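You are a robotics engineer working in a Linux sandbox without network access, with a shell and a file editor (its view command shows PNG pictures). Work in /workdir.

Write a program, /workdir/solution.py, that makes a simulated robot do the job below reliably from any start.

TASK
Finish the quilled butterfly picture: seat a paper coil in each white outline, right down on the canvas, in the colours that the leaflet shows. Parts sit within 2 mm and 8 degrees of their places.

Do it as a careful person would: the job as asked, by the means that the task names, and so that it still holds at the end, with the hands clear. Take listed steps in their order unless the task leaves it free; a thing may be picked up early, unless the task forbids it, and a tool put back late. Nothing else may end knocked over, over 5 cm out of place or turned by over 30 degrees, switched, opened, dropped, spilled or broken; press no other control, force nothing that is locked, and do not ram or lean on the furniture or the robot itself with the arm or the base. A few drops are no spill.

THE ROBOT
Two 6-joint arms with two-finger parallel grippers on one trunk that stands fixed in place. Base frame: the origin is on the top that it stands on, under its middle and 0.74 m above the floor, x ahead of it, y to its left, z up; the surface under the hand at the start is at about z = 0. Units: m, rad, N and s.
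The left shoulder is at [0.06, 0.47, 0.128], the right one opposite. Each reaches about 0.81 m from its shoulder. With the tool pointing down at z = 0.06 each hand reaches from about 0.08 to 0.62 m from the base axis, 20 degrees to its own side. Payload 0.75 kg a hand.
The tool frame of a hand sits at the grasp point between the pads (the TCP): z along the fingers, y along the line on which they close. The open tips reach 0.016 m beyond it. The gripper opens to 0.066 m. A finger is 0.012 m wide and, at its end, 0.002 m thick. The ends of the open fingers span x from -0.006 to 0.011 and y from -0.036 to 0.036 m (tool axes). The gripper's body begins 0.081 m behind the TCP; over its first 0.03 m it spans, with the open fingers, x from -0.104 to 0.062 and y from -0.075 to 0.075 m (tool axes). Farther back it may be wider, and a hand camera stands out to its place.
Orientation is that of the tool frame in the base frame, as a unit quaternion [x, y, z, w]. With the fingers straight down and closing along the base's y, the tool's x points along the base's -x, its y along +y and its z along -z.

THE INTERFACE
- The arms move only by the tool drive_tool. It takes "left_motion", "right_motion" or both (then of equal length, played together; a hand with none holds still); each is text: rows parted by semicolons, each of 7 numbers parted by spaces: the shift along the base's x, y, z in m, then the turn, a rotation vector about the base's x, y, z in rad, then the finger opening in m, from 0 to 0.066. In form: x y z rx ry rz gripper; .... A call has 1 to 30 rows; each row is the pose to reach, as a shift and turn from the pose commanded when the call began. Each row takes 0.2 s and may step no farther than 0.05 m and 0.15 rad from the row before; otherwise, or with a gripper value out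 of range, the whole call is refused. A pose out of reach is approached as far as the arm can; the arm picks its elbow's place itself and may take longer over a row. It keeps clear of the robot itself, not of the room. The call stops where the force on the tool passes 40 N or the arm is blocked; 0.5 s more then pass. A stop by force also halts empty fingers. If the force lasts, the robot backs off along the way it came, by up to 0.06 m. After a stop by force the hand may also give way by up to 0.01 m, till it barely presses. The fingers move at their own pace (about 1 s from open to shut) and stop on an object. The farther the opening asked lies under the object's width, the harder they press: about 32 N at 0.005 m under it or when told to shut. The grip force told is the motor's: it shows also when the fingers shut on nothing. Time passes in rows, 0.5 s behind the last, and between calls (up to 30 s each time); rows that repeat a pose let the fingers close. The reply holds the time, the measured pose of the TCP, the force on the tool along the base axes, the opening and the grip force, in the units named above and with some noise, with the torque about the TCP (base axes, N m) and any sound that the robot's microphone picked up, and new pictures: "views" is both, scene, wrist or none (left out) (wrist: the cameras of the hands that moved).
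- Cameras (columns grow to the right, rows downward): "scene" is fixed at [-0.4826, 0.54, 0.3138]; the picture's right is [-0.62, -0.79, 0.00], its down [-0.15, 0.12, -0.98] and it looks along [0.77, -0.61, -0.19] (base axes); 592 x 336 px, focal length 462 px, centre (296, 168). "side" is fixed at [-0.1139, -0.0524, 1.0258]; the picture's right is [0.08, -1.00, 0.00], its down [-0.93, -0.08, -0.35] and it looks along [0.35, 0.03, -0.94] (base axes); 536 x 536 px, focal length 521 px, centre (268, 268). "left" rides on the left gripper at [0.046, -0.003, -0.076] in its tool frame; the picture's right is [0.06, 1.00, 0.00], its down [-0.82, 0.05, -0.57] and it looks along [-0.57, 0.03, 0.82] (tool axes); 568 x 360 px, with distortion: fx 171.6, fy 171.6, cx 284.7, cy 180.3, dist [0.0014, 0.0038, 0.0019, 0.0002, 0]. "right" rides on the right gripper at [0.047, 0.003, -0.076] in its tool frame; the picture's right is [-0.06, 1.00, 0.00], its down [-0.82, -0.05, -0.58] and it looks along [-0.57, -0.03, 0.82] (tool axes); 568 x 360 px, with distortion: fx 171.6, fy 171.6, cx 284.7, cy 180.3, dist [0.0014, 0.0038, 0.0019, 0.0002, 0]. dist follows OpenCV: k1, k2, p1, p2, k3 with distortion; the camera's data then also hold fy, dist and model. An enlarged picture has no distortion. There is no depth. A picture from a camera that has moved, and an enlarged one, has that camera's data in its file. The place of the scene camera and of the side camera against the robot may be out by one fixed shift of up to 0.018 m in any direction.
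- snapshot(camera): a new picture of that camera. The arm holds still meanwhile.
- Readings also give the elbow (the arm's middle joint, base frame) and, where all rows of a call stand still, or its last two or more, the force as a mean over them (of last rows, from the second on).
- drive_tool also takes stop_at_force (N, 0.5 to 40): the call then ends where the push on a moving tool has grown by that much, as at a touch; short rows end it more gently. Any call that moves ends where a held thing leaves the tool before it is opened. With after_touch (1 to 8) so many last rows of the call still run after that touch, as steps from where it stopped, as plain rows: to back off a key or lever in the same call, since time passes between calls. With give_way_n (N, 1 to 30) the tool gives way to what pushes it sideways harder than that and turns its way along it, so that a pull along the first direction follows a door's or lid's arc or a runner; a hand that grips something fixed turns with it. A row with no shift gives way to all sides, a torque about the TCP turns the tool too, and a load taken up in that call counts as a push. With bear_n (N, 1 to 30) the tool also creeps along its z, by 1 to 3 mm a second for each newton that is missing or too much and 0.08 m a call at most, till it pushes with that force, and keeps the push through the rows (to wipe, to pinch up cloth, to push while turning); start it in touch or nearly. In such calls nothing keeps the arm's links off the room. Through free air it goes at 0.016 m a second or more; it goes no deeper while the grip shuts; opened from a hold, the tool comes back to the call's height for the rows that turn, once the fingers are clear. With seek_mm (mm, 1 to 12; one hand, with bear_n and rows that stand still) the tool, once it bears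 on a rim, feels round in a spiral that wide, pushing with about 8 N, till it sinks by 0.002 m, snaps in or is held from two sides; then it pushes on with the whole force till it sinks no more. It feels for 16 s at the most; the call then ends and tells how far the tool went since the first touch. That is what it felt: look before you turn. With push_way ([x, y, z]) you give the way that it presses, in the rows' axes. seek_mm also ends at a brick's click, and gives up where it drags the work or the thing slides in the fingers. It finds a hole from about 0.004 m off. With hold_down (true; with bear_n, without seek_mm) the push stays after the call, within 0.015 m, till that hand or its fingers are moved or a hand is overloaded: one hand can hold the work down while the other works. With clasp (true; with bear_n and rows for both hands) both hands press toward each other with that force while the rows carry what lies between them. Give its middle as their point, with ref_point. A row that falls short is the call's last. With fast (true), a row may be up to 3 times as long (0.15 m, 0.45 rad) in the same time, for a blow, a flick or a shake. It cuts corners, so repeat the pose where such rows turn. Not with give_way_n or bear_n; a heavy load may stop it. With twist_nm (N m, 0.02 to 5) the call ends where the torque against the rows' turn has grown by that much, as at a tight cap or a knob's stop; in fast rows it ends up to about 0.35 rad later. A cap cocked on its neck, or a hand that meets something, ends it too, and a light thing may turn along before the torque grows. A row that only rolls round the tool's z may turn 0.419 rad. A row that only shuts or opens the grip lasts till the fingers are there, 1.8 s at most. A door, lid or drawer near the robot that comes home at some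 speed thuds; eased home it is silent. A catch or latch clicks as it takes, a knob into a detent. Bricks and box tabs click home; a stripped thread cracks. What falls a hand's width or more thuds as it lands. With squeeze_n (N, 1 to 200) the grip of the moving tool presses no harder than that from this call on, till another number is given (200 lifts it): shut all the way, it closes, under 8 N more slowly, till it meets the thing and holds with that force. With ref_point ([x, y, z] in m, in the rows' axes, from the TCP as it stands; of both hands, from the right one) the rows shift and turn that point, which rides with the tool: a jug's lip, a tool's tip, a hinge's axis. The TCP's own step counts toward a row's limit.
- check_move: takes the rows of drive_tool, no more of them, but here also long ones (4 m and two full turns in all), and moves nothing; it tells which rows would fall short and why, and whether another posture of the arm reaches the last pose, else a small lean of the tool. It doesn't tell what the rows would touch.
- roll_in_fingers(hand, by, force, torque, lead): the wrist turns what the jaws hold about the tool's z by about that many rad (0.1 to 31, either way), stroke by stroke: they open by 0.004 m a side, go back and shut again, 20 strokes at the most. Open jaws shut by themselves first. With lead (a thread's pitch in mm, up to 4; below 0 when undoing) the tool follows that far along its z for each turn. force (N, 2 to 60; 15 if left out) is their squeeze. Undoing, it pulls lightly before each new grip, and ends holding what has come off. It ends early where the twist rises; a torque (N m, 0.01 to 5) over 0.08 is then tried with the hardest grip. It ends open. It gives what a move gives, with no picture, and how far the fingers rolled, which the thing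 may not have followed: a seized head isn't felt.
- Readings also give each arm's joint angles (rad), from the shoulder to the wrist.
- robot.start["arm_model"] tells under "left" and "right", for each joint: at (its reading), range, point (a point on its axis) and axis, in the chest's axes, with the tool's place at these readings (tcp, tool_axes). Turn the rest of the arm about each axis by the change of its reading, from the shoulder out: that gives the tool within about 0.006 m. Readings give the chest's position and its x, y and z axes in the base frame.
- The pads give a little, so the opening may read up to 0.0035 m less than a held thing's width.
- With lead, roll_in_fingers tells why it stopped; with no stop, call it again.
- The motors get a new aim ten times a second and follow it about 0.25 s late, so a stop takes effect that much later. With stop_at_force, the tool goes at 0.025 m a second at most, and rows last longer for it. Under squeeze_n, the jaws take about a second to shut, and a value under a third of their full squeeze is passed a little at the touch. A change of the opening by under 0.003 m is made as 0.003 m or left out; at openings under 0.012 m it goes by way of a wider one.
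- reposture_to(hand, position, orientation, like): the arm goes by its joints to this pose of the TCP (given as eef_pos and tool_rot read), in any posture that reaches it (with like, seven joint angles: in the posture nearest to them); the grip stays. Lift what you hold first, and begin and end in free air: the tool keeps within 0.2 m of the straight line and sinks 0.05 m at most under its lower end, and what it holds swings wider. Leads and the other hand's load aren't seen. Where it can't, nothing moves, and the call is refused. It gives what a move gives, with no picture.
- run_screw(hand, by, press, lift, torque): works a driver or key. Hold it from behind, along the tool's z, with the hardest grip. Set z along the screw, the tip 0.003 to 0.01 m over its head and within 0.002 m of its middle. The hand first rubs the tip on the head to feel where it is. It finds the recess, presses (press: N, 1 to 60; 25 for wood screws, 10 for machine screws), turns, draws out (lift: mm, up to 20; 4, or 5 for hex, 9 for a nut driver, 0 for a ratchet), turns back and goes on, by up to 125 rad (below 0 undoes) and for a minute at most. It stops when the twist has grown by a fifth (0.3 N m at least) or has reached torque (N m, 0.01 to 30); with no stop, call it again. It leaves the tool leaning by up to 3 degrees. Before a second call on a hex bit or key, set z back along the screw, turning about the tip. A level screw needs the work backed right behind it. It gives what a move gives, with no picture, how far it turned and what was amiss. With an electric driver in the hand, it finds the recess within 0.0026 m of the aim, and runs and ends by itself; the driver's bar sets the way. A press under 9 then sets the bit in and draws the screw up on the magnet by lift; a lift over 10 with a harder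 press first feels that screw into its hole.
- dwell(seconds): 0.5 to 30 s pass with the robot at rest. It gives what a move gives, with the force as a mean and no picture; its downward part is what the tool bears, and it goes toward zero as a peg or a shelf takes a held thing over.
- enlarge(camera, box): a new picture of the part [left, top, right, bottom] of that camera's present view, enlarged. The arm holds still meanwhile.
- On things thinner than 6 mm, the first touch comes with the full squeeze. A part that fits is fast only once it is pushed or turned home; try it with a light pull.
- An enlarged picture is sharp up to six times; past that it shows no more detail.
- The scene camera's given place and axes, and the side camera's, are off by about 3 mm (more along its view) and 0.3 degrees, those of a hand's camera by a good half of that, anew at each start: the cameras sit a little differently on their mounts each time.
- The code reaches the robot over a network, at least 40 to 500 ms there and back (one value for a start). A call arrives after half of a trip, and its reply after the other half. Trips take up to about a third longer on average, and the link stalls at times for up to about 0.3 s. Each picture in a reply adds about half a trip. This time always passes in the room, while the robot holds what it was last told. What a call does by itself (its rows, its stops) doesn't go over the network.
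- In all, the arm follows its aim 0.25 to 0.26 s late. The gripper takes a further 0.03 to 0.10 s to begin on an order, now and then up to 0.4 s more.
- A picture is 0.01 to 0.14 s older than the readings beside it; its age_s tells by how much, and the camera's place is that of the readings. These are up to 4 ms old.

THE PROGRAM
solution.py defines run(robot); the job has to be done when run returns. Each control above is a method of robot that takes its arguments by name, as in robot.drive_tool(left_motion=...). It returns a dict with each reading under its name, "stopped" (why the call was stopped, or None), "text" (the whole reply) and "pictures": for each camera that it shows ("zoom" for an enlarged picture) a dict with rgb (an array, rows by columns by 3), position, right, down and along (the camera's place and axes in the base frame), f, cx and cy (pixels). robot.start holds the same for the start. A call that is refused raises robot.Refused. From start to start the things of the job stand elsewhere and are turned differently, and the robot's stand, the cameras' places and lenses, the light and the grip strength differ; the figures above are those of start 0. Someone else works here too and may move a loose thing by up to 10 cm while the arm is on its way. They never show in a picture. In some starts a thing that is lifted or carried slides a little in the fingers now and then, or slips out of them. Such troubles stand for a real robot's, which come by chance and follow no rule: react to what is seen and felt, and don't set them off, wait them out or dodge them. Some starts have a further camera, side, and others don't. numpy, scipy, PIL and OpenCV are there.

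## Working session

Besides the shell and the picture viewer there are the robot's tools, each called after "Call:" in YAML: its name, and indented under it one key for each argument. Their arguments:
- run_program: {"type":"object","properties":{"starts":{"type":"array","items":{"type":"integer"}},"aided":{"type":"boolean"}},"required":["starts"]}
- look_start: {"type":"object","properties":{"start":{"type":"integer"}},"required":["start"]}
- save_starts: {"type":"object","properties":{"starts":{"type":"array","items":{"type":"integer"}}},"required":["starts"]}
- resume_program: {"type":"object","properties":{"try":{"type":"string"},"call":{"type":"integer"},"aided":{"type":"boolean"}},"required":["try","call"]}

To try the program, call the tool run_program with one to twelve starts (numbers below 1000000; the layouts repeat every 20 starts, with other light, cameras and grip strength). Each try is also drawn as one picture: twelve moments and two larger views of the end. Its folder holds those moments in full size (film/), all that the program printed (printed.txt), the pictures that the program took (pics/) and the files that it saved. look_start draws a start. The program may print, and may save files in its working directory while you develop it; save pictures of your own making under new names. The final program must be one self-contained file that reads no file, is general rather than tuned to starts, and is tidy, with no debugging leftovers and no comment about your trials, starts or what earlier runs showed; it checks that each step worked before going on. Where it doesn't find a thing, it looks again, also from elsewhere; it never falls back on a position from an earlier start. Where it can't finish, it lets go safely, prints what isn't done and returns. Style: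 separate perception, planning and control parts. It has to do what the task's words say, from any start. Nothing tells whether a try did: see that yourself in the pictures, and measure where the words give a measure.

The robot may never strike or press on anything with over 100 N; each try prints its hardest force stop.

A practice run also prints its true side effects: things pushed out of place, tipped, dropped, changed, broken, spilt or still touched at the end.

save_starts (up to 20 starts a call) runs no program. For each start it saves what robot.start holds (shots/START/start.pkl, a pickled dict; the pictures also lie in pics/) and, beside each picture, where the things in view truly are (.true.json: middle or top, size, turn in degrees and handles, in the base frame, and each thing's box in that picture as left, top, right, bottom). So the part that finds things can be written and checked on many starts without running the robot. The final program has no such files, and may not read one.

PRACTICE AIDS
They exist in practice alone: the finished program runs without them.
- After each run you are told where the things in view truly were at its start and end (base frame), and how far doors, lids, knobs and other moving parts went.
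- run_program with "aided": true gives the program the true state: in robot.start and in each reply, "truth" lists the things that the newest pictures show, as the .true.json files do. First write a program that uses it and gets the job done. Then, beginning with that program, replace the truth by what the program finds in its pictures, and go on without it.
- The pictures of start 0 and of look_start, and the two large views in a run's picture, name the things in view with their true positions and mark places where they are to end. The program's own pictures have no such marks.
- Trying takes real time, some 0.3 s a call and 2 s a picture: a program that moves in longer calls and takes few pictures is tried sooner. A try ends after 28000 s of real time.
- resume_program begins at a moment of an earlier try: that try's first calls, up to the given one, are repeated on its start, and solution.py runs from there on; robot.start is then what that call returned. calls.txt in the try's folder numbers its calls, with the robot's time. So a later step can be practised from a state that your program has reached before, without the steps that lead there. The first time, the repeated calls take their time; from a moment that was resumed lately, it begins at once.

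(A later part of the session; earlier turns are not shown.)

```bash
cd /workdir && cat src/a_base.py src/b_see.py
```

```text
"""Seats the paper coils of a quilled butterfly picture in their outlines.

The hand cameras find the canvas, whose raised outlines also serve as the target on which both arms are
calibrated. The leaflet gives the colours. Each coil is taken by its upper half, measured in the fingers,
lined up over its outline and lowered into it. One that was moved or has slipped is looked for again, and
laid flat first if it has toppled. A last look at every outline checks the work.

Lengths are in metres and angles in radians. A pose is a 4 x 4 matrix.
"""
from contextlib import suppress
from dataclasses import dataclass, field, replace

import cv2
import numpy as np
from scipy.ndimage import map_coordinates
from scipy.optimize import least_squares, linear_sum_assignment
from scipy.spatial import ConvexHull
from scipy.spatial.transform import Rotation

MM = 0.001
HANDS = ('left', 'right')


# ======================================================================================================
# Geometry
# ======================================================================================================

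def rigid(shift=(0.0, 0.0, 0.0), turn=(0.0, 0.0, 0.0)):
    pose = np.eye(4)
    pose[:3, :3] = cv2.Rodrigues(np.array(turn, float))[0]
    pose[:3, 3] = shift
    return pose


def planar(x, y, yaw, z=0.0):
    return rigid((x, y, z), (0.0, 0.0, yaw))


def raised(pose, height):
    return rigid((0.0, 0.0, height)) @ pose


def nudged(pose, step, pivot):
    """The pose turned by step[3:] about the pivot and shifted by step[:3]."""
    return rigid(pivot + step[:3], step[3:]) @ rigid(-pivot) @ pose


def inverse(pose):
    return np.linalg.inv(pose)


def carry(pose, points):
    return np.asarray(points) @ np.swapaxes(pose[..., :3, :3], -1, -2) + (
        pose[..., None, :3, 3] if pose.ndim > 2 else pose[:3, 3])


def turn_of(pose):
    turns = pose[..., :3, :3]
    return Rotation.from_matrix(turns.reshape(-1, 3, 3)).as_rotvec().reshape(turns.shape[:-1])


def offset(pose, goal):
    """The shift and the turn, in the base axes, that lead from pose to goal."""
    turn = goal[..., :3, :3] @ np.swapaxes(pose[..., :3, :3], -1, -2)
    return np.concatenate([goal[..., :3, 3] - pose[..., :3, 3], turn_of(turn)], -1)


def yaw_of(pose):
    return np.arctan2(pose[1, 0], pose[0, 0])


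def levelled(pose, z):
    return planar(*pose[:2, 3], yaw_of(pose), z)


def tilt_of(pose):
    return np.arccos(np.clip(pose[2, 2], -1.0, 1.0))


def wrap(angle):
    return (angle + np.pi) % (2 * np.pi) - np.pi


def norm(vectors):
    return np.linalg.norm(vectors, axis=-1)


def unit(vectors):
    return vectors / np.maximum(norm(vectors), 1e-12)[..., None]


def heading(angle):
    return np.stack([np.cos(angle), np.sin(angle)], -1)


def at_height(points, z):
    return np.concatenate([points, np.broadcast_to(z, points.shape[:-1])[..., None]], -1)


def box_corners(xs, ys, zs):
    return np.array([(x, y, z) for x in xs for y in ys for z in zs], float)


@dataclass
class Prism:
    """An upright body: points of its contour, their outward normals, and the heights of foot and top."""
    points: np.ndarray
    normals: np.ndarray
    foot: float
    top: float

    def corners(self):
        return np.vstack([at_height(self.points, self.foot), at_height(self.points, self.top)])

    def facing(self, eye):
        return ((eye[:2] - self.points) * self.normals).sum(1) > 0

    def silhouette(self, eye):
        """The edge that bounds the body as seen from above, its foot in front and its top behind, with normals."""
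        return at_height(self.points, np.where(self.facing(eye), self.foot, self.top)), at_height(self.normals, 0.0)


class Wall(Prism):
    """A thin wall. Its sides may be as dark as the ground, so only the far edge of its top is trusted."""

    def silhouette(self, eye):
        behind = ~self.facing(eye)
        return at_height(self.points[behind], self.top), at_height(self.normals[behind], 0.0)


def round_contour(radius):
    normals = heading(np.linspace(0, 2 * np.pi, 48, endpoint=False))
    return radius * normals, normals


def drop_contour(radius, length, tip):
    """A teardrop whose round end lies about the origin and whose tip points along x."""
    flank = np.arccos((radius - tip) / length)
    back = heading(np.linspace(flank, 2 * np.pi - flank, 24))
    front = heading(np.linspace(-flank, flank, 5))
    arc, point = radius * back, tip * front + (length, 0.0)
    points = [arc, np.linspace(arc[-1], point[0], 14)[1:-1], point, np.linspace(point[-1], arc[0], 14)[1:-1]]
    return np.vstack(points), np.vstack([back, np.tile(back[-1], (12, 1)), front, np.tile(back[0], (12, 1))])


def lens_contour(half_width, half_length, tip):
    """A leaf shape about the origin with its tips along x."""
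    bulge = half_width - tip
    radius = (half_length ** 2 + bulge ** 2) / (2 * bulge)
    span = np.arcsin(half_length / radius)
    side = heading(np.pi / 2 + np.linspace(-span, span, 26)[1:-1])
    end = heading(np.linspace(np.pi / 2 + span, 3 * np.pi / 2 - span, 5))
    points = np.vstack([(radius + tip) * side - (0.0, radius - bulge), tip * end - (half_length, 0.0)])
    normals = np.vstack([side, end])
    return np.vstack([points, -points]), np.vstack([normals, -normals])


# ======================================================================================================
# The kit: shapes of the coils and the pattern of the outlines
# ======================================================================================================

COIL_HEIGHT = 15 * MM
# How much higher the middle of a coil is when it stands on its side.
STANDING_RISE = 2 * MM
CANVAS_SIZE = np.array([0.24, 0.20])
CANVAS_CORNERS = CANVAS_SIZE / 2 * [(-1, -1), (1, -1), (1, 1), (-1, 1)]
CANVAS_TOP = 16.8 * MM
WALL_TOP = 22 * MM
WALL_HEIGHT = WALL_TOP - CANVAS_TOP
WALL_THICKNESS = 1.06 * MM
FRAME_WIDTH = 17 * MM
FRAME_TOP = 12 * MM


@dataclass(eq=False)
class Kind:
    """A shape of coil. Its origin is the middle of its foot where it is widest.

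    Its equivalents are turns that leave the shape as it is; symmetry counts them, with 0 for any turn."""
    name: str
    contour: object
    coil_sizes: tuple
    wall_sizes: tuple
    symmetry: int
    spiral_phase: float

    def __post_init__(self):
        self.body = Prism(*self.contour(*np.multiply(self.coil_sizes, MM)), 0.0, COIL_HEIGHT)
        self.wall = self.contour(*np.multiply(self.wall_sizes, MM))
        self.width = 2 * self.coil_sizes[0] * MM
        self.centre = (self.body.points[:, 0].min() + self.body.points[:, 0].max()) / 2
        self.face = np.array([self.centre, 0.0, COIL_HEIGHT])
        count = self.symmetry or 8
        self.equivalents = np.array([planar(0, 0, 2 * np.pi * k / count) for k in range(count)])


ROUND = Kind('round', round_contour, (10.92,), (12.21,), 0, 0.0)
PETAL = Kind('petal', drop_contour, (12.95, 31.05, 1.6), (14.31, 31.24, 2.93), 1, 0.0)
WING = Kind('wing', drop_contour, (10.42, 19.75, 1.65), (11.77, 19.98, 2.94), 1, 0.02)
LEAF = Kind('leaf', lens_contour, (10.31, 24.6, 1.25), (11.69, 24.78, 2.52), 2, 0.108)
KINDS = (ROUND, PETAL, WING, LEAF)

# Kind, place (mm to the right of and above the middle of the canvas) and direction (degrees) of each outline.
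FLOWER = np.array([-42.4, 22.4])
PATTERN = [(kind, planar(*np.multiply(place, MM), np.radians(angle), CANVAS_TOP)) for kind, place, angle in (
    [(ROUND, FLOWER, 0)]
    + [(PETAL, FLOWER + 52.2 * heading(np.radians(a)), a + 180) for a in range(30, 360, 60)]
    + [(WING, (53.67, 57.63), -50), (WING, (99.12, 36.43), 180)]
    + [(LEAF, (47.2, -52.23), 34.8), (LEAF, (-25.33, -75.28), -10.2)])]


def wall_faces():
    """Both faces of all outline walls, in the frame of the canvas."""
    points = np.vstack([carry(pose, at_height(kind.wall[0], 0.0))[:, :2] for kind, pose in PATTERN])
    normals = np.vstack([kind.wall[1] @ pose[:2, :2].T for kind, pose in PATTERN])
    normals = np.vstack([normals, -normals])
    return Wall(np.vstack([points, points]) + normals * WALL_THICKNESS / 2, normals, CANVAS_TOP, WALL_TOP)


WALLS = wall_faces()
# The stem and the butterfly's body: raised lines that hold no coil.
TRIMMINGS = MM * np.vstack([np.linspace((-8, -30), (12, -90), 12), np.linspace((66, 20), (86, 72), 10)])

# The leaflet leans on its stand. Its origin is the middle of its foot, with x to its right and y away.
LEAFLET_CORNERS = np.array([(x, y, z) for x in (-0.21, 0.21)
                            for y, z in ((0, 0), (0.193, 0), (0.135, 0.265), (0.193, 0.265))])
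PRINT_POSE = rigid((-0.064, 0.075, 0.12), (1.058, 0.0, 0.0))
PRINT_SCALE = 1.09

# The back of the table, in the frame of the canvas: a row of other people's things, and the room's wall.
BACK_ROW = box_corners((-1.0, 1.0), (0.35, 1.0), (0.0, 0.09))
BACK_WALL = box_corners((-1.0, 1.0), (0.46, 1.0), (0.0, 1.0))
WORK_RADIUS = 0.6


# ======================================================================================================
# The robot's build
# ======================================================================================================

FULL_OPENING = 0.066
TIP_LENGTH = 0.016


def finger_corners(side, opening):
    """Corners of the hull of one finger, in the tool frame."""
    tip = box_corners((-0.005, 0.008), (0.0005, 0.003), (TIP_LENGTH,))
    root = box_corners((-0.024, 0.029), (0.0005, 0.036), (-0.058,))
    return (np.vstack([tip, root]) + (0.0, opening / 2, 0.0)) * (1, side, 1)


class Chain:
    """Kinematics of one arm. Joint angles and poses may come in batches."""

    def __init__(self, start, hand):
        model = start['arm_model'][hand]
        chest = np.array(start['chest position'])
        self.used = np.flatnonzero(norm(np.array(model['axis'])) > 0.5)
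        self.count = len(model['axis'])
        self.zero = np.array(model['at'])[self.used]
        self.limits = np.array(model['range'])[self.used]
        self.axes = unit(np.array(model['axis'])[self.used])
        self.points = np.array(model['point'])[self.used] + chest
        self.shoulder = self.points[1]
        self.home = rigid(model['tcp'] + chest, turn_of(np.array(model['tool_axes']).T))
        self.screws = np.zeros((len(self.used), 4, 4))
        for screw, axis, point in zip(self.screws, self.axes, self.points):
            screw[:3, :3] = np.cross(np.eye(3), axis)
            screw[:3, 3] = np.cross(point, axis)

    def frames(self, q):
        """The tool's pose, a point on each joint's axis and the directions of those axes."""
        angles = (np.asarray(q) - self.zero)[..., None, None]
        moves = np.eye(4) + np.sin(angles) * self.screws + (1 - np.cos(angles)) * (self.screws @ self.screws)
        link, points, axes = np.eye(4), [], []
        for j in range(len(self.zero)):
            link = link @ moves[..., j, :, :]
            points.append(link[..., :3, :3] @ self.points[j] + link[..., :3, 3])
            axes.append(link[..., :3, :3] @ self.axes[j])
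        return link @ self.home, np.stack(points, -2), np.stack(axes, -2)

    def tool(self, q):
        return self.frames(q)[0]

    def jacobian(self, q):
        tool, points, axes = self.frames(q)
        columns = np.concatenate([np.cross(axes, tool[..., None, :3, 3] - points), axes], -1)
        return np.swapaxes(columns, -1, -2)

    def guess(self, pose):
        """A posture with the elbow up and the hand turned about as in the pose."""
        def bearing(tool):
            wrist = tool[..., :3, 3] - 0.2 * tool[..., :3, 2] - self.shoulder
            return np.arctan2(wrist[..., 1], wrist[..., 0])

        def yaw(tool):
            return np.arctan2(-tool[..., 0, 1], tool[..., 1, 1])

        swing = wrap(bearing(pose) - bearing(self.home))
        q = np.tile(self.zero, pose.shape[:-2] + (1,))
        q[..., 0] += swing * np.sign(self.axes[0, 2])
        q[..., 5] += (yaw(pose) - yaw(self.home) - swing) * np.sign(self.axes[5, 2])
        return q

    def solve(self, pose, near=None):
        """Joint angles for the pose, and whether they reach it."""
        q = self.guess(pose) if near is None else np.array(np.broadcast_to(near, pose.shape[:-2] + (6,)))
        for _ in range(25):
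            error = offset(self.tool(q), pose)
            if np.abs(error).max() < 1e-6:
                break
            jacobian = self.jacobian(q)
            transposed = np.swapaxes(jacobian, -1, -2)
            step = np.linalg.solve(transposed @ jacobian + 1e-5 * np.eye(6), transposed @ error[..., None])[..., 0]
            q = q + step / np.maximum(1.0, 2.5 * np.abs(step).max(-1, keepdims=True))
        if near is None:
            q = wrap(q)
        return q, np.abs(error).max(-1) < 1e-4

    def gravity(self, q):
        """The torque with which the arm's weight turns each joint, roughly."""
        tool, points, axes = self.frames(q)
        shoulder, elbow, wrist = points[..., 1, :], points[..., 2, :], points[..., 4, :]
        masses = ((1, 0.8, (shoulder + elbow) / 2), (1, 0.3, elbow), (2, 0.6, (elbow + wrist) / 2),
                  (5, 0.9, 0.55 * wrist + 0.45 * tool[..., :3, 3]))
        torque = 0.0
        for last, mass, centre in masses:
            moment = np.cross(centre[..., None, :] - points, (0.0, 0.0, -9.8 * mass))
            torque = torque + (moment * axes).sum(-1) * (np.arange(6) <= last)
        return torque


def hand_pose(point, yaw, lean=0.0):
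    """The tool at a point, fingers down and then leant about the line on which they close.

    The hand camera looks toward the yaw, and a positive lean swings the fingertips that way too."""
    return planar(*point[:2], yaw, point[2]) @ rigid(turn=(0.0, np.pi - lean, 0.0))


# ======================================================================================================
# Perception: pictures and the fit of known shapes to their edges
# ======================================================================================================

def camera_pose(picture):
    axes = np.array([picture['right'], picture['down'], picture['along']]).T
    return rigid(picture['position'], turn_of(axes))


class Exposure:
    """How a hand camera renders light, judged from a picture whose brightest quarter is the table and whose darkest
    is the fingers. The gains undo its tint and dimness. If it is dazzled, it shows shapes but no true colours."""
    FINGER_GREY = np.array([0.36, 0.33, 0.31])

    def __init__(self, picture):
        pixels = picture['rgb'].reshape(-1, 3)
        dark, bright = np.percentile(pixels[:, 1], (25, 75))
        self.dazzled = bright > 240
        self.gains = np.full(3, max(100 / bright, 1.0))
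        self.balance(pixels[pixels[:, 1] <= dark].mean(0), self.FINGER_GREY)

    def balance(self, seen, known):
        """Sets the gains so that the colour seen gets the known shares of red, green and blue."""
        gains = known / seen
        self.gains = gains * self.gains.mean() / gains.mean()


class View:
    """An enlarged picture of a hand camera, with the calibrated poses of that camera and of its tool."""

    def __init__(self, picture, exposure, hand, q, camera, tool, opening):
        self.rgb = (picture['rgb'] * exposure.gains).astype(np.float32)
        self.dazzled = exposure.dazzled
        self.focal = float(picture['f'])
        self.centre = np.array([picture['cx'], picture['cy']], float) - 0.5
        self.picture, self.hand, self.q, self.camera, self.tool, self.opening = picture, hand, q, camera, tool, opening
        self.eye = camera[:3, 3]
        self.fingers = self.shadow([carry(tool, finger_corners(side, opening)) for side in (-1, 1)], 1.5 * MM)

    def project(self, points):
        local = (points - self.eye) @ self.camera[:3, :3]
        return self.centre + self.focal * local[..., :2] / np.maximum(local[..., 2:], 1e-3)

    def cast(self, pixels, z):
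        """Where the rays through the pixels meet the level plane at that height."""
        rays = at_height((pixels - self.centre) / self.focal, 1.0) @ self.camera[:3, :3].T
        return self.eye + rays * (z - self.eye[2]) / np.minimum(rays[..., 2:], -1e-3)

    def pixel_size(self, point):
        """The length that one pixel covers at that point."""
        return max((point - self.eye) @ self.camera[:3, 2], 0.01) / self.focal

    def shadow(self, bodies, margin=0.0):
        """Mask of what the convex bodies, given by their corners, cover of the picture."""
        mask = np.zeros(self.rgb.shape[:2], np.uint8)
        for corners in bodies:
            if ((corners - self.eye) @ self.camera[:3, 2]).max() > 0:
                hull = cv2.convexHull(np.round(np.clip(self.project(corners), -2e4, 2e4)).astype(np.int32))
                cv2.fillConvexPoly(mask, hull, 1)
                if margin:
                    width = int(2 * margin / self.pixel_size(corners[0])) + 1
                    cv2.polylines(mask, [hull], True, 1, min(width, 60))
        return mask > 0

    def sample(self, image, points, outside=0):
        """Values of an image of this view at a grid of points."""
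        pixels = np.clip(self.project(points), -1e4, 1e4).astype(np.float32)
        return cv2.remap(image, pixels[..., 0], pixels[..., 1], cv2.INTER_LINEAR, borderValue=outside)

    def shows(self, points):
        """Which of the points lie in the picture and not behind a finger."""
        return self.sample((~self.fingers).astype(np.float32), np.reshape(points, (1, -1, 3)))[0] > 0.99


@dataclass
class Fit:
    pose: np.ndarray
    pivot: np.ndarray
    information: np.ndarray
    visible: int
    matched: int

    @property
    def share(self):
        return self.matched / max(self.visible, 1)


def trace_edges(view, channel, points, normals, up, reach):
    """The sharpest nearby fall of the channel across the contour: its pixel, its direction and its strength."""
    pixels = view.project(points)
    along = view.project(points + 1e-4 * np.cross(normals, up)) - pixels
    across = unit(along[:, ::-1] * (1, -1))
    across *= np.sign(((view.project(points + 1e-4 * normals) - pixels) * across).sum(1))[:, None]
    steps = np.arange(-reach - 1.0, reach + 1.01, 0.5)
    probes = pixels[:, None] + across[:, None] * steps[:, None]
    profile = map_coordinates(channel, [probes[..., 1], probes[..., 0]], order=1, cval=np.nan)
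    fall = np.nan_to_num(profile[:, :-2] - profile[:, 2:])
    steps = steps[1:-1]
    best = (fall * np.exp(-0.5 * (steps / reach) ** 2))[:, 1:-1].argmax(1) + 1
    before, peak, after = (fall[np.arange(len(best)), best + k] for k in (-1, 0, 1))
    between = np.clip(0.5 * (before - after) / np.minimum(before - 2 * peak + after, -1e-6), -1, 1)
    visible = np.isfinite(profile[:, np.abs(np.arange(profile.shape[1]) - 2 * reach - 2) <= 4]).all(1)
    return pixels + across * (steps[best] + 0.5 * between)[:, None], across, np.where(visible, peak, np.nan)


def fit_edges(view, channel, prism, pose, pivot, spread, search, strength, tolerance):
    """Moves a prism from its expected pose onto the falling edges of the channel (NaN where hidden).

    spread says how far it may be shifted and turned about the pivot, search how far off its edges may be
    at first, strength what counts as an edge and tolerance how near an edge has to end up to match."""
    prior = np.diag(np.asarray(spread, float) ** -2)
    pixel = view.pixel_size(pivot)
    last = max(3, int(round(2 * tolerance / pixel)))
    reaches = np.round(np.geomspace(np.clip(search / pixel, last, 40), last, 6)).astype(int)
    step, fitted = np.zeros(6), pose
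    for reach in reaches:
        edge, normals = prism.silhouette(carry(inverse(fitted), view.eye))
        normals = normals @ fitted[:3, :3].T
        pixels, across, fall = trace_edges(view, channel, carry(fitted, edge), normals, fitted[:3, 2], reach)
        visible = np.isfinite(fall)
        found = np.nan_to_num(fall) > strength
        edge, pixels, across = edge[found], pixels[found], across[found]
        for _ in range(4):
            points = carry(fitted, edge)
            local = (points - view.eye) @ view.camera[:3, :3]
            error = ((view.project(points) - pixels) * across).sum(1)
            slope = np.c_[across, -(across * local[:, :2]).sum(1) / local[:, 2]] * view.focal / local[:, 2:]
            slope = slope @ view.camera[:3, :3].T
            jacobian = np.c_[slope, np.cross(points - pivot - step[:3], slope)]
            weight = 1 / (1 + (error / (0.25 * reach)) ** 2) / (reach / 3) ** 2
            information = jacobian.T @ (weight[:, None] * jacobian)
            step = step - np.linalg.solve(information + prior, jacobian.T @ (weight * error) + prior @ step)
            fitted = nudged(pose, step, pivot)
    matched = np.abs(error) < max(1.0, tolerance / pixel)
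    return Fit(fitted, pivot, information, int(visible.sum()), int(matched.sum()))


def masked(channel, hidden, blur=0.6):
    return np.where(hidden, np.nan, cv2.GaussianBlur(channel, (0, 0), blur))


def table_grid(low, high, cell, z):
    """Points of a level map whose rows run along y and whose columns run along x."""
    xs, ys = np.meshgrid(np.arange(low[0], high[0], cell), np.arange(low[1], high[1], cell))
    return at_height(np.stack([xs, ys], -1), z)


# ======================================================================================================
# Perception: the canvas, and the calibration of the arms on it
# ======================================================================================================

CANVAS_BLUE = np.array([0.293, 0.318, 0.389])


def wall_ridges(view):
    """Thin pale lines on a blue or grey ground."""
    smooth = cv2.GaussianBlur(view.rgb, (0, 0), 0.6)
    size = int(np.clip(8 * MM * view.focal / max(view.eye[2], 0.05), 2, 20)) | 1
    ground = cv2.morphologyEx(smooth, cv2.MORPH_OPEN, np.ones((size + 2, size + 2), np.uint8))
    ridges = smooth.min(2) - ground.min(2)
    return np.clip(ridges - 10, 0, 50) * ((ground[..., 2] > 0.9 * ground[..., 0]) & ~view.fingers)


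def match_canvas(view, centre, radius, yaws, heights, cell):
    """The level pose near the centre at which the pattern covers most of the pale lines."""
    ridges, half = wall_ridges(view), int(0.135 / cell)
    size = radius + half * cell
    templates = []
    for yaw in yaws:
        template = np.zeros((2 * half + 1,) * 2, np.float32)
        cells = np.round(WALLS.points @ planar(0, 0, yaw)[:2, :2].T / cell).astype(int) + half
        template[cells[:, 1], cells[:, 0]] = 1
        templates.append(cv2.GaussianBlur(template, (0, 0), 1.0))
    best = (-1.0, None)
    for z in heights:
        grid = table_grid(centre - size, centre + size, cell, WALL_TOP - 2 * MM + z)
        lines = cv2.GaussianBlur(view.sample(ridges, grid), (0, 0), 1.0)
        for yaw, template in zip(yaws, templates):
            scores = cv2.matchTemplate(lines, template, cv2.TM_CCORR) / np.sqrt((lines ** 2).sum() + 1)
            _, score, _, (column, row) = cv2.minMaxLoc(scores)
            if score > best[0]:
                best = (score, planar(*grid[row + half, column + half, :2], yaw, z))
    return best[1]


def fit_canvas(view, pose, spread, search, bodies=(), least=40):
    """The pose of the canvas from at least so many edge points of its walls, or None. The bodies hide some."""
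    channel = masked(view.rgb.min(2), view.fingers | view.shadow(bodies, 0.8 * MM))
    walls = carry(pose, at_height(WALLS.points, WALL_TOP))
    shown = view.shows(walls)
    if shown.sum() < least:
        return None
    pivot = walls[shown].mean(0)
    fit = fit_edges(view, channel, WALLS, pose, pivot, spread, search, 10.0, 0.3 * MM)
    return fit if fit.matched >= least and fit.share > 0.55 else None


def canvas_colour(view, canvas):
    """The colour that the camera gives the canvas."""
    points = carry(canvas, table_grid(-0.45 * CANVAS_SIZE, 0.45 * CANVAS_SIZE, 5 * MM, CANVAS_TOP))
    return np.median(view.sample(np.float32(view.picture['rgb']), points).reshape(-1, 3)[view.shows(points)], 0)


def spreads(shift, height, tilt, yaw):
    return np.array([shift, shift, height, tilt, tilt, yaw])


class Calibration:
    """Offsets of the joints and of the hand cameras, and the canvas pose, fitted to sightings of the canvas."""
    ARM_SPREAD = np.r_[0.02, 0.02, 0.02, 0.05, 0.04, 0.05, [2.5 * MM] * 3, [0.003] * 3]
    CANVAS_SPREAD = np.array([0.2, 0.2, 0.5, 1.5 * MM])
    MODEL_ERROR = spreads(0.7 * MM, 0.4 * MM, 0.003, 0.003)

    def __init__(self, chains, mounts, exposures):
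        self.chains, self.mounts, self.exposures = chains, mounts, exposures
        self.spread = np.r_[self.ARM_SPREAD, self.ARM_SPREAD, self.CANVAS_SPREAD]
        self.expected = np.zeros(len(self.spread))
        self.values = self.expected.copy()
        self.sightings = {hand: [] for hand in HANDS}

    def arm_values(self, hand, values=None):
        return (self.values if values is None else values)[12 * HANDS.index(hand):][:12]

    def offsets(self, hand):
        return self.arm_values(hand)[:6]

    def mount(self, hand, values=None):
        mine = self.arm_values(hand, values)
        return rigid(mine[6:9], mine[9:]) @ self.mounts[hand]

    @property
    def canvas(self):
        return planar(*self.values[24:])

    def view(self, hand, picture, q, opening):
        tool = self.chains[hand].tool(q + self.offsets(hand))
        return View(picture, self.exposures[hand], hand, q, tool @ self.mount(hand), tool, opening)

    def renew(self, view):
        """An earlier view under the present calibration."""
        return self.view(view.hand, view.picture, view.q, view.opening)

    def add(self, view, fit):
        if not any(self.sightings.values()):
            self.expected[24:27] = self.values[24:27] = *fit.pose[:2, 3], yaw_of(fit.pose)
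        if not (self.sightings[view.hand] or view.dazzled):
            self.exposures[view.hand].balance(canvas_colour(view, fit.pose), CANVAS_BLUE)
        covariance = np.linalg.inv(fit.information + 1e-3 * np.eye(6)) + np.diag(self.MODEL_ERROR ** 2)
        whitening = np.linalg.inv(np.linalg.cholesky(covariance))
        seen = rigid(fit.pivot)
        self.sightings[view.hand].append((view.q, inverse(view.camera) @ seen, inverse(fit.pose) @ seen, whitening))
        self.values = least_squares(self._residuals, self.values, x_scale=self.spread, loss='soft_l1',
                                    f_scale=2.0, max_nfev=12, ftol=1e-4).x

    def _residuals(self, values):
        parts = [(values - self.expected) / self.spread]
        for hand, sightings in self.sightings.items():
            if sightings:
                q, in_camera, on_canvas, whitening = map(np.array, zip(*sightings))
                cameras = self.chains[hand].tool(q + self.arm_values(hand, values)[:6]) @ self.mount(hand, values)
                errors = offset(cameras @ in_camera, planar(*values[24:]) @ on_canvas)
                parts.append((whitening @ errors[..., None]).ravel())
        return np.concatenate(parts)


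def sight_canvas(view, expected, bodies=()):
    """Fits the canvas near its expected pose, or anywhere in front of the robot if there is none."""
    loose = spreads(0.02, 0.02, 0.06, 0.06)
    if expected is None:
        expected = match_canvas(view, np.array([0.28, 0.0]), 0.22, np.radians(np.arange(0, 360, 4)),
                                (-0.015, 0.0, 0.015), 2.5 * MM)
    else:
        fit = fit_canvas(view, expected, loose, 2.5 * MM, bodies)
        if fit and fit.share > 0.7:
            return fit
    pose = match_canvas(view, expected[:2, 3], 0.045, yaw_of(expected) + np.radians(np.arange(-6, 7, 2)),
                        np.arange(-0.024, 0.025, 0.006), 1.5 * MM)
    return fit_canvas(view, pose, loose, 5 * MM, bodies)
```

```bash
cd /workdir && cat src/c_coil.py src/c0_spiral.py src/c1_leaflet.py
```

```text
# ======================================================================================================
# Perception: coils by their colours and shapes
# ======================================================================================================

# Shares of red, green and blue in each colour of paper, plain, in glare and in shade, and in what lies round it.
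PAPERS = {'yellow': ((0.495, 0.386, 0.119), (0.42, 0.42, 0.16), (0.53, 0.39, 0.08)),
          'orange': ((0.56, 0.30, 0.14), (0.53, 0.32, 0.15), (0.65, 0.25, 0.10)),
          'pink': ((0.465, 0.225, 0.31), (0.42, 0.25, 0.33), (0.52, 0.19, 0.29)),
          'purple': ((0.33, 0.205, 0.465), (0.345, 0.22, 0.435), (0.32, 0.17, 0.51)),
          'green': ((0.30, 0.49, 0.21), (0.32, 0.47, 0.21), (0.27, 0.56, 0.17))}
GROUNDS = {'canvas': (CANVAS_BLUE,), 'wood': ((0.43, 0.342, 0.228),), 'grey': ((0.335, 0.335, 0.33),),
           'red': ((0.62, 0.17, 0.21),)}


@dataclass(eq=False)
class Coil:
    """Of a toppled coil, the pose tells only where its middle is and which way it is longest."""
    kind: Kind
    colour: str
    pose: np.ndarray
    doubt: float = 0.0
    failures: int = 0
    toppled: bool = False

    @property
    def middle(self):
        return carry(self.pose, (self.kind.centre, 0.0, COIL_HEIGHT / 2))

    def corners(self):
        return carry(self.pose, self.kind.body.corners())

    def distance(self, points):
        local, body = carry(inverse(self.pose), points), self.kind.body
        beside = (local[..., :2] @ body.normals.T - (body.points * body.normals).sum(1)).max(-1)
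        return np.maximum(beside, local[..., 2] - COIL_HEIGHT)


def pose_about(kind, middle, yaw=0.0):
    """The level pose of a coil of this kind that has its middle there."""
    return planar(*middle[:2], yaw, middle[2] - COIL_HEIGHT / 2) @ rigid((-kind.centre, 0.0, 0.0))


def chroma(rgb):
    smooth = cv2.GaussianBlur(rgb, (0, 0), 0.8) + 3
    return smooth / smooth.sum(-1, keepdims=True)


def colour_distance(shares, shades):
    return np.min([norm(shares - np.float32(shade)) for shade in shades], 0)


def filled(image, pixel):
    """The image with the dark gaps between the turns of a coil closed. pixel is the length that a pixel covers."""
    size = int(np.clip(2.2 * MM / pixel, 2, 24)) | 1
    return cv2.morphologyEx(image, cv2.MORPH_CLOSE, cv2.getStructuringElement(cv2.MORPH_ELLIPSE, (size, size)))


def typical_pixel(view):
    return view.pixel_size(view.cast(np.flip(view.rgb.shape[:2]) * (0.5, 0.3), COIL_HEIGHT))


def likeness_to(view, colour):
    """A map from 1 where a pixel clearly has that colour of paper to -1 where it clearly hasn't."""
    shares, pixel = chroma(view.rgb), typical_pixel(view)
    others = [shade for name, shades in {**PAPERS, **GROUNDS}.items() if name != colour for shade in shades]
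    likeness = np.clip((colour_distance(shares, others) - colour_distance(shares, PAPERS[colour])) / 0.06, -1, 1)
    if colour == 'orange' and pixel > 0.5 * MM:
        # From afar, knots in the wood look like orange paper, but they are much darker than their surroundings.
        red = filled(np.clip(view.rgb[..., 0], 1, 255).astype(np.uint8), pixel)
        around = cv2.medianBlur(red, int(max(0.04 / pixel, 9)) | 1)
        likeness = np.minimum(likeness, np.maximum(6 * (red / around - 0.62), -1).astype(np.float32))
    return likeness


def orange_glare(view):
    """Where the smooth side of an orange coil glares. It then has nearly the hue of bright wood, but less blue."""
    shares = chroma(view.rgb)
    return (view.picture['rgb'][..., 0] > 200) & (shares[..., 1] > 1.57 * shares[..., 2]) & (shares[..., 1] < 0.37)


def paper_contrast(view, colour):
    """A channel that is linear in the picture's values, so that blur does not shift its edges, and in which only
    this colour of paper stands out from white and from the canvas."""
    white = np.full(3, 1 / 3)
    clutter = 10 * np.outer(white, white) + np.outer(CANVAS_BLUE, CANVAS_BLUE) + 3e-4 * np.eye(3)
    weights = unit(np.linalg.solve(clutter, PAPERS[colour][0] - white))
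    return cv2.GaussianBlur(view.rgb @ weights.astype(np.float32), (0, 0), 0.8)


def fit_coil(view, coil, spread, search, bodies=(), exact=False):
    """The pose of a coil from the border of its colour, starting from its expected pose; None if it isn't there.

    An exact fit needs the canvas behind the coil."""
    shares = chroma(view.rgb)
    hidden = view.fingers | view.shadow(bodies)
    inside = shares[view.shadow([coil.corners()]) & ~hidden]
    paper = inside[colour_distance(inside, PAPERS[coil.colour]) < 0.08]
    if view.dazzled or len(paper) < 20 + 0.2 * len(inside):
        return None
    if exact:
        channel, strength = paper_contrast(view, coil.colour), 1.5
    else:
        channel, strength = -colour_distance(shares, [*PAPERS[coil.colour], np.median(paper, 0)]), 0.012
    channel = np.where(hidden, np.nan, filled(channel, view.pixel_size(coil.middle)))
    spread = spread if coil.kind.symmetry else np.r_[spread[:5], 0.001]
    fit = fit_edges(view, channel, coil.kind.body, coil.pose, coil.middle, spread, search, strength, 0.5 * MM)
    return fit if fit.matched > 12 and fit.share > 0.6 else None


def match_shape(view, likeness, hidden, kind, point):
    """The upright pose near the point at which a coil of this kind covers its colour best, and how well (up to 1)."""
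    cell, half = 0.8 * MM, 52
    grid = table_grid(point[:2] - 70.5 * cell, point[:2] + 70 * cell, cell, point[2])
    seen = view.sample((~hidden).astype(np.float32), grid)
    paper = cv2.morphologyEx(view.sample(likeness, grid, -1), cv2.MORPH_CLOSE, np.ones((3, 3), np.uint8)) * seen
    blurred = cv2.GaussianBlur(paper, (0, 0), 1.5)
    best = (-np.inf,)
    for yaw in np.arange(0, 2 * np.pi / kind.symmetry, 0.08) if kind.symmetry else [0.0]:
        pose = pose_about(kind, point, yaw)
        corners = (view.cast(view.project(carry(pose, kind.body.corners())), point[2]) - point)[:, :2] / cell + half
        shape = np.zeros((2 * half + 1,) * 2, np.uint8)
        cv2.fillConvexPoly(shape, cv2.convexHull(np.round(16 * corners).astype(np.int32)), 1, shift=4)
        _, score, _, place = cv2.minMaxLoc(cv2.matchTemplate(blurred, shape.astype(np.float32), cv2.TM_CCORR))
        if score > best[0]:
            best = (score, pose, shape, place)
    _, pose, shape, (column, row) = best
    paper, seen = (image[row:row + len(shape), column:column + len(shape)] for image in (paper, seen))
    beside = cv2.distanceTransform(1 - shape, cv2.DIST_L2, 3) * cell
    quality = paper[shape > 0].mean() - paper[(beside > 2 * MM) & (beside < 6 * MM)].clip(0).mean()
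    return rigid(grid[row + half, column + half] - point) @ pose, quality * (seen[beside < 2 * MM].mean() > 0.93)


def shows_paper(view, coil):
    """Whether there is paper of the coil's colour where the coil is thought to be."""
    inside = chroma(view.rgb)[view.shadow([coil.corners()])]
    return (colour_distance(inside, PAPERS[coil.colour]) < 0.06).mean() > 0.3


@dataclass
class Patch:
    """Pixels of one colour of paper, and where their middle is if they show a coil that lies flat."""
    view: View
    mask: np.ndarray
    point: np.ndarray

    def is_solid(self):
        """Whether it is too thick to be a line, or the rim of something else."""
        depth = cv2.distanceTransform(self.mask.astype(np.uint8), cv2.DIST_L2, 3).max()
        return depth * self.view.pixel_size(self.point) > 3.5 * MM


def find_patches(view, paper, ground):
    """The patches in a mask that are large enough and well seen. ground gives the height of what lies under a point."""
    mask = filled(paper.astype(np.uint8), typical_pixel(view))
    count, labels, stats, centroids = cv2.connectedComponentsWithStats(mask)
    for label, area, centroid in zip(range(1, count), stats[1:, cv2.CC_STAT_AREA], centroids[1:]):
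        point = view.cast(centroid, ground(view.cast(centroid, CANVAS_TOP + COIL_HEIGHT / 2)) + COIL_HEIGHT / 2)
        pixel = view.pixel_size(point)
        if area * pixel ** 2 > 120 * MM ** 2 and pixel < 1.8 * MM and view.eye[2] > 0.55 * norm(view.eye - point):
            yield Patch(view, labels == label, point)


def find_coils(view, wanted, ground, bodies=()):
    """The coils of the wanted kinds and colours that the view shows whole. The bodies hide what is behind them."""
    hidden, found = view.fingers | view.shadow(bodies, 3 * MM), []
    for colour in sorted({colour for _, colour in wanted}):
        likeness = likeness_to(view, colour)
        for patch in find_patches(view, (likeness > 0.3) & ~hidden, ground):
            matches = [(*match_shape(view, likeness, hidden, kind, patch.point), kind)
                       for kind, its_colour in wanted if its_colour == colour]
            pose, quality, kind = max(matches, key=lambda match: match[1])
            if quality > 0.25:
                fit = fit_coil(view, Coil(kind, colour, pose), spreads(2 * MM, 0.5 * MM, 0.003, 0.1), 2.5 * MM, bodies)
                pose = levelled(fit.pose, pose[2, 3]) if fit else pose
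                found.append(Coil(kind, colour, pose, view.pixel_size(patch.point) / quality ** 2))
    return found


def triangulate(kind, above, aside):
    """The pose of a coil, however it lies, from its patches seen from above and aside; None if they disagree."""
    eyes = np.array([above.view.eye, aside.view.eye])
    rays = unit(np.array([above.point, aside.point]) - eyes)
    lengths = np.linalg.lstsq(rays.T * (1, -1), eyes[1] - eyes[0], rcond=None)[0]
    ends = eyes + lengths[:, None] * rays
    if norm(np.cross(*rays)) < 0.25 or norm(ends[0] - ends[1]) > 5 * MM:
        return None
    middle, yaws = ends.mean(0), np.radians(np.arange(0, 180, 3))
    spots = above.view.cast(np.argwhere(above.mask)[:, ::-1], middle[2])[:, :2]
    widths = np.ptp(spots @ heading(yaws + np.pi / 2).T, axis=0)
    print('    triangulated', middle * 1e3, 'miss %.1f' % (norm(ends[0] - ends[1]) * 1e3), 'yaw %.0f widths %.1f %.1f' % (57.3 * yaws[widths.argmin()], 1e3 * widths.min(), 1e3 * widths.max()))  #D
    return pose_about(kind, middle, yaws[widths.argmin()])


# ======================================================================================================
# Perception: coils from close by, by the spirals on their faces
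# ======================================================================================================

# Seen from straight above, a face tells little of its tilt, so a fit first assumes that the tilt has hardly changed.
SLIGHT_TILT = 0.01
LEAST_SCORE, SURE_SCORE = 0.6, 0.84


class Spiral:
    """The turns of paper on the face of a coil, as a pattern of pale lines on a grid in the coil's frame.

    Each turn is the contour, scaled down; sense is -1 for a coil that lies the other face up."""
    CELL = 0.35 * MM
    PITCH = 0.157

    def __init__(self, kind, sense):
        body = kind.body
        self.grid = table_grid(body.points.min(0), body.points.max(0), self.CELL, COIL_HEIGHT)
        points = self.grid[..., :2] * (1, sense)
        support = (body.points * body.normals).sum(1) - 0.4 * MM
        scales = points @ body.normals.T / support
        scale, reach = scales.max(-1), support[scales.argmax(-1)]
        bearings = np.arctan2(body.points[:, 1], body.points[:, 0])
        sides = norm(body.points - np.roll(body.points, 1, 0))
        lead = np.unwrap(2 * np.pi * np.cumsum(sides) / sides.sum() - bearings)
        bearing = np.arctan2(points[..., 1], points[..., 0])
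        ahead, at_tip = (np.interp(angle, bearings, lead, period=2 * np.pi) for angle in (bearing, 0.0))
        turns = scale / self.PITCH - kind.spiral_phase - (bearing + ahead - at_tip) / (2 * np.pi)
        beside = np.where(scale < 1, np.minimum(np.abs(turns - np.round(turns)) * self.PITCH, 1 - scale), scale - 1)
        lines = np.exp(-0.5 * (beside * reach / (0.45 * MM)) ** 2)
        self.face = (1 - scale) * reach > 0.5 * MM
        self.lines = np.float32((lines - cv2.GaussianBlur(lines, (0, 0), 1.2 * MM / self.CELL)) * self.face)

    def match(self, view, image, pose, search):
        """Shifts the face in its own plane to where it fits the image best, and gives the score and the pose."""
        margin = int(search / self.CELL)
        low, high = self.grid[0, 0, :2] - margin * self.CELL, self.grid[-1, -1, :2] + (margin + 0.5) * self.CELL
        plane = view.sample(image, carry(pose, table_grid(low, high, self.CELL, COIL_HEIGHT)))
        _, score, _, place = cv2.minMaxLoc(cv2.matchTemplate(plane, self.lines, cv2.TM_CCORR))
        return score, pose @ rigid((*np.subtract(place, margin) * self.CELL, 0.0))

    def refine(self, view, image, pose, spread):
        """The best correlation of the lines with the image near the pose, and the pose that has it."""
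        points, wanted = carry(pose, self.grid[self.face]), self.lines[self.face]
        shown = view.shows(points)
        if shown.mean() < 0.4:
            return 0.0, pose
        points, wanted = points[shown], unit(wanted[shown] - wanted[shown].mean())
        pivot = points.mean(0)

        def misses(step):
            pixels = view.project(carry(nudged(np.eye(4), step * spread, pivot), points))
            values = map_coordinates(image, pixels.T[::-1], order=1, output=float)
            return np.r_[unit(values - values.mean()) - wanted, 0.02 * step]

        best = least_squares(misses, np.zeros(6), max_nfev=15, ftol=1e-4)
        return 1 - best.cost, nudged(pose, best.x * spread, pivot)


SPIRALS = {kind: (Spiral(kind, 1), Spiral(kind, -1)) for kind in KINDS}


def pale_lines(view, point):
    pixel, grey = view.pixel_size(point), np.log((view.rgb.min(2) if view.dazzled else view.rgb.max(2)) + 10)
    lines = cv2.GaussianBlur(grey, (0, 0), 0.25 * MM / pixel) - cv2.GaussianBlur(grey, (0, 0), 1.2 * MM / pixel)
    lines[view.fingers] = 0
    return lines


def face_colour(view, kind, pose):
    """The colour of paper that comes nearest to what the view shows on the face of a coil at that pose."""
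    points = carry(pose, SPIRALS[kind][0].grid[SPIRALS[kind][0].face])
    rgb = view.sample(view.rgb, points[None])[0, view.shows(points)].mean(0) + 3
    return min(PAPERS, key=lambda colour: colour_distance(rgb / rgb.sum(), PAPERS[colour]))


def fit_spiral(view, coil, spread):
    """The pose within the spread at which the view shows the coil best, either face up, after a score of up to 1."""
    def steps(limit, step):
        return step * np.arange(-int(limit / step), int(limit / step) + 1)

    kind, image = coil.kind, pale_lines(view, coil.middle)
    coarse = np.clip(image, -image.std(), image.std())
    yaws, tilts = steps(spread[5] if kind.symmetry else 0.0, 0.06), steps(spread[3], 0.12)
    guesses = [coil.pose @ rigid(kind.face, (roll, pitch, 0.0)) @ planar(0, 0, yaw) @ rigid(-kind.face) @ same
               for yaw in yaws for roll in tilts for pitch in tilts for same in kind.equivalents]
    best = (0.0, coil.pose)
    for spiral in SPIRALS[kind]:
        _, pose = max((spiral.match(view, coarse, guess, spread[0]) for guess in guesses), key=lambda match: match[0])
        score, pose = spiral.refine(view, image, pose, np.r_[spread[:5], spread[5] if kind.symmetry else 1.0])
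        if score > best[0] and (view.dazzled or face_colour(view, kind, pose) == coil.colour):
            turn = yaw_of(inverse(coil.pose) @ pose)
            unseen = turn - wrap(turn * kind.symmetry) / kind.symmetry if kind.symmetry else turn
            best = (score, pose @ planar(0, 0, -unseen))
        if best[0] > SURE_SCORE:
            break
    return best


def follow_coil(view, coil, *choices):
    """Updates the coil's pose and tells whether it was found. A later choice of spread has to fit clearly better."""
    needed, found = LEAST_SCORE, None
    for spread in choices:
        score, pose = fit_spiral(view, coil, spread)
        note('spiral', kind=coil.kind.name, colour=coil.colour, before=coil.pose, pose=pose, spread=spread, score=score)  #D
        print('   ', ncall(), 'spiral %.2f' % score, score > needed and offset(coil.pose, pose) * U)  #D
        if score > needed:
            needed, found = score + 0.04, pose
        if score > SURE_SCORE:
            break
    if found is not None:
        coil.pose = found
    return found is not None


def foot_height(coil, goal):
    """How far the highest point of the coil's foot is above where the goal has the foot."""
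    return carry(inverse(goal) @ coil.pose, at_height(coil.kind.body.points, 0.0))[:, 2].max()


def looks_seated(view, coil, goal):
    """Whether the coil lies level on the canvas in its outline. One that rests on the wall is higher or tips."""
    face = carry(goal, coil.kind.face)
    aside = view.cast(view.project(carry(coil.pose, coil.kind.face)), face[2]) - face
    print('    seated? aside %.1f tilt %.1f foot %.1f' % (norm(aside) * 1e3, 57.3 * tilt_of(inverse(goal) @ coil.pose), foot_height(coil, goal) * 1e3))  #D
    return norm(aside) < 4.5 * MM and tilt_of(inverse(goal) @ coil.pose) < 0.07 and foot_height(coil, goal) < 3.3 * MM


# ======================================================================================================
# Perception: the leaflet
# ======================================================================================================

# Shares of red, green and blue in the inks that stand for the colours of paper, plain and overexposed.
INKS = {'yellow': ((0.49, 0.40, 0.11), (0.43, 0.40, 0.17)), 'orange': ((0.56, 0.315, 0.125), (0.49, 0.335, 0.175)),
        'pink': ((0.46, 0.225, 0.315), (0.41, 0.25, 0.34)), 'purple': ((0.333, 0.198, 0.469),),
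        'green': ((0.299, 0.506, 0.195),)}


def blue_print(view, canvas):
    """The border of the largest blue area other than the canvas, or None."""
    half = CANVAS_SIZE / 2
    slab = carry(canvas, box_corners((-half[0], half[0]), (-half[1], half[1]), (0.0, CANVAS_TOP)))
    shares = chroma(view.rgb)
    blue = (shares[..., 2] > shares[..., 0] + 0.06) & (shares[..., 1] > shares[..., 0]) & ~view.shadow([slab], 0.01)
    blue = cv2.morphologyEx((blue & ~view.fingers).astype(np.uint8), cv2.MORPH_OPEN, np.ones((3, 3), np.uint8))
    borders = cv2.findContours(blue, cv2.RETR_EXTERNAL, cv2.CHAIN_APPROX_NONE)[0]
    border = max(borders, key=cv2.contourArea, default=None)
    return cv2.convexHull(border)[:, 0] if border is not None and cv2.contourArea(border) > 600 else None


def print_corners(view, border):
    """The four corners of the print, from its lower left one on and counter-clockwise, or None."""
    corners = cv2.approxPolyDP(border, 0.025 * cv2.arcLength(border, True), True)[:, 0].astype(np.float32)
    if len(corners) != 4 or cv2.contourArea(corners) < 0.94 * cv2.contourArea(border):
        return None
    if cv2.contourArea(corners, oriented=True) > 0:
        corners = corners[::-1]
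    heights = unit(at_height((corners - view.centre) / view.focal, 1.0)) @ view.camera[2, :3]
    return np.roll(corners, -np.argmin(heights + np.roll(heights, -1)), 0)


def fit_leaflet(view, corners):
    """Where the leaflet stands on the table."""
    def misses(place):
        drawn = at_height(PRINT_SCALE * CANVAS_CORNERS, 0.0)
        return (view.project(carry(planar(*place) @ PRINT_POSE, drawn)) - corners).ravel()

    guess = view.cast(corners.mean(0), PRINT_POSE[2, 3])
    return planar(*least_squares(misses, (*guess[:2], -np.pi / 2), x_scale=(0.01, 0.01, 0.1)).x)


def read_leaflet(view, border):
    """The leaflet's pose and the colour that it shows for each outline, or None if the print is not seen whole."""
    corners = print_corners(view, border)
    cut = cv2.dilate(np.pad(view.fingers[1:-1, 1:-1], 1, constant_values=True).astype(np.uint8), None)
    if corners is None or cut[border[:, 1], border[:, 0]].any():
        return None
    homography = cv2.getPerspectiveTransform(np.float32(CANVAS_CORNERS), corners)
    shares, colours = chroma(view.rgb), []
    for kind, pose in PATTERN:
        inside = carry(pose, at_height(0.3 * kind.body.points, 0.0))[None, :, :2]
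        pixels = cv2.perspectiveTransform(inside, homography).astype(np.float32)
        shade = np.median(cv2.remap(shares, pixels[..., 0], pixels[..., 1], cv2.INTER_LINEAR)[0], 0)
        distances = {name: colour_distance(shade, shades) for name, shades in INKS.items()}
        colours.append(min(distances, key=distances.get))
        if distances[colours[-1]] > 0.07:
            return None
    return fit_leaflet(view, corners), colours
```

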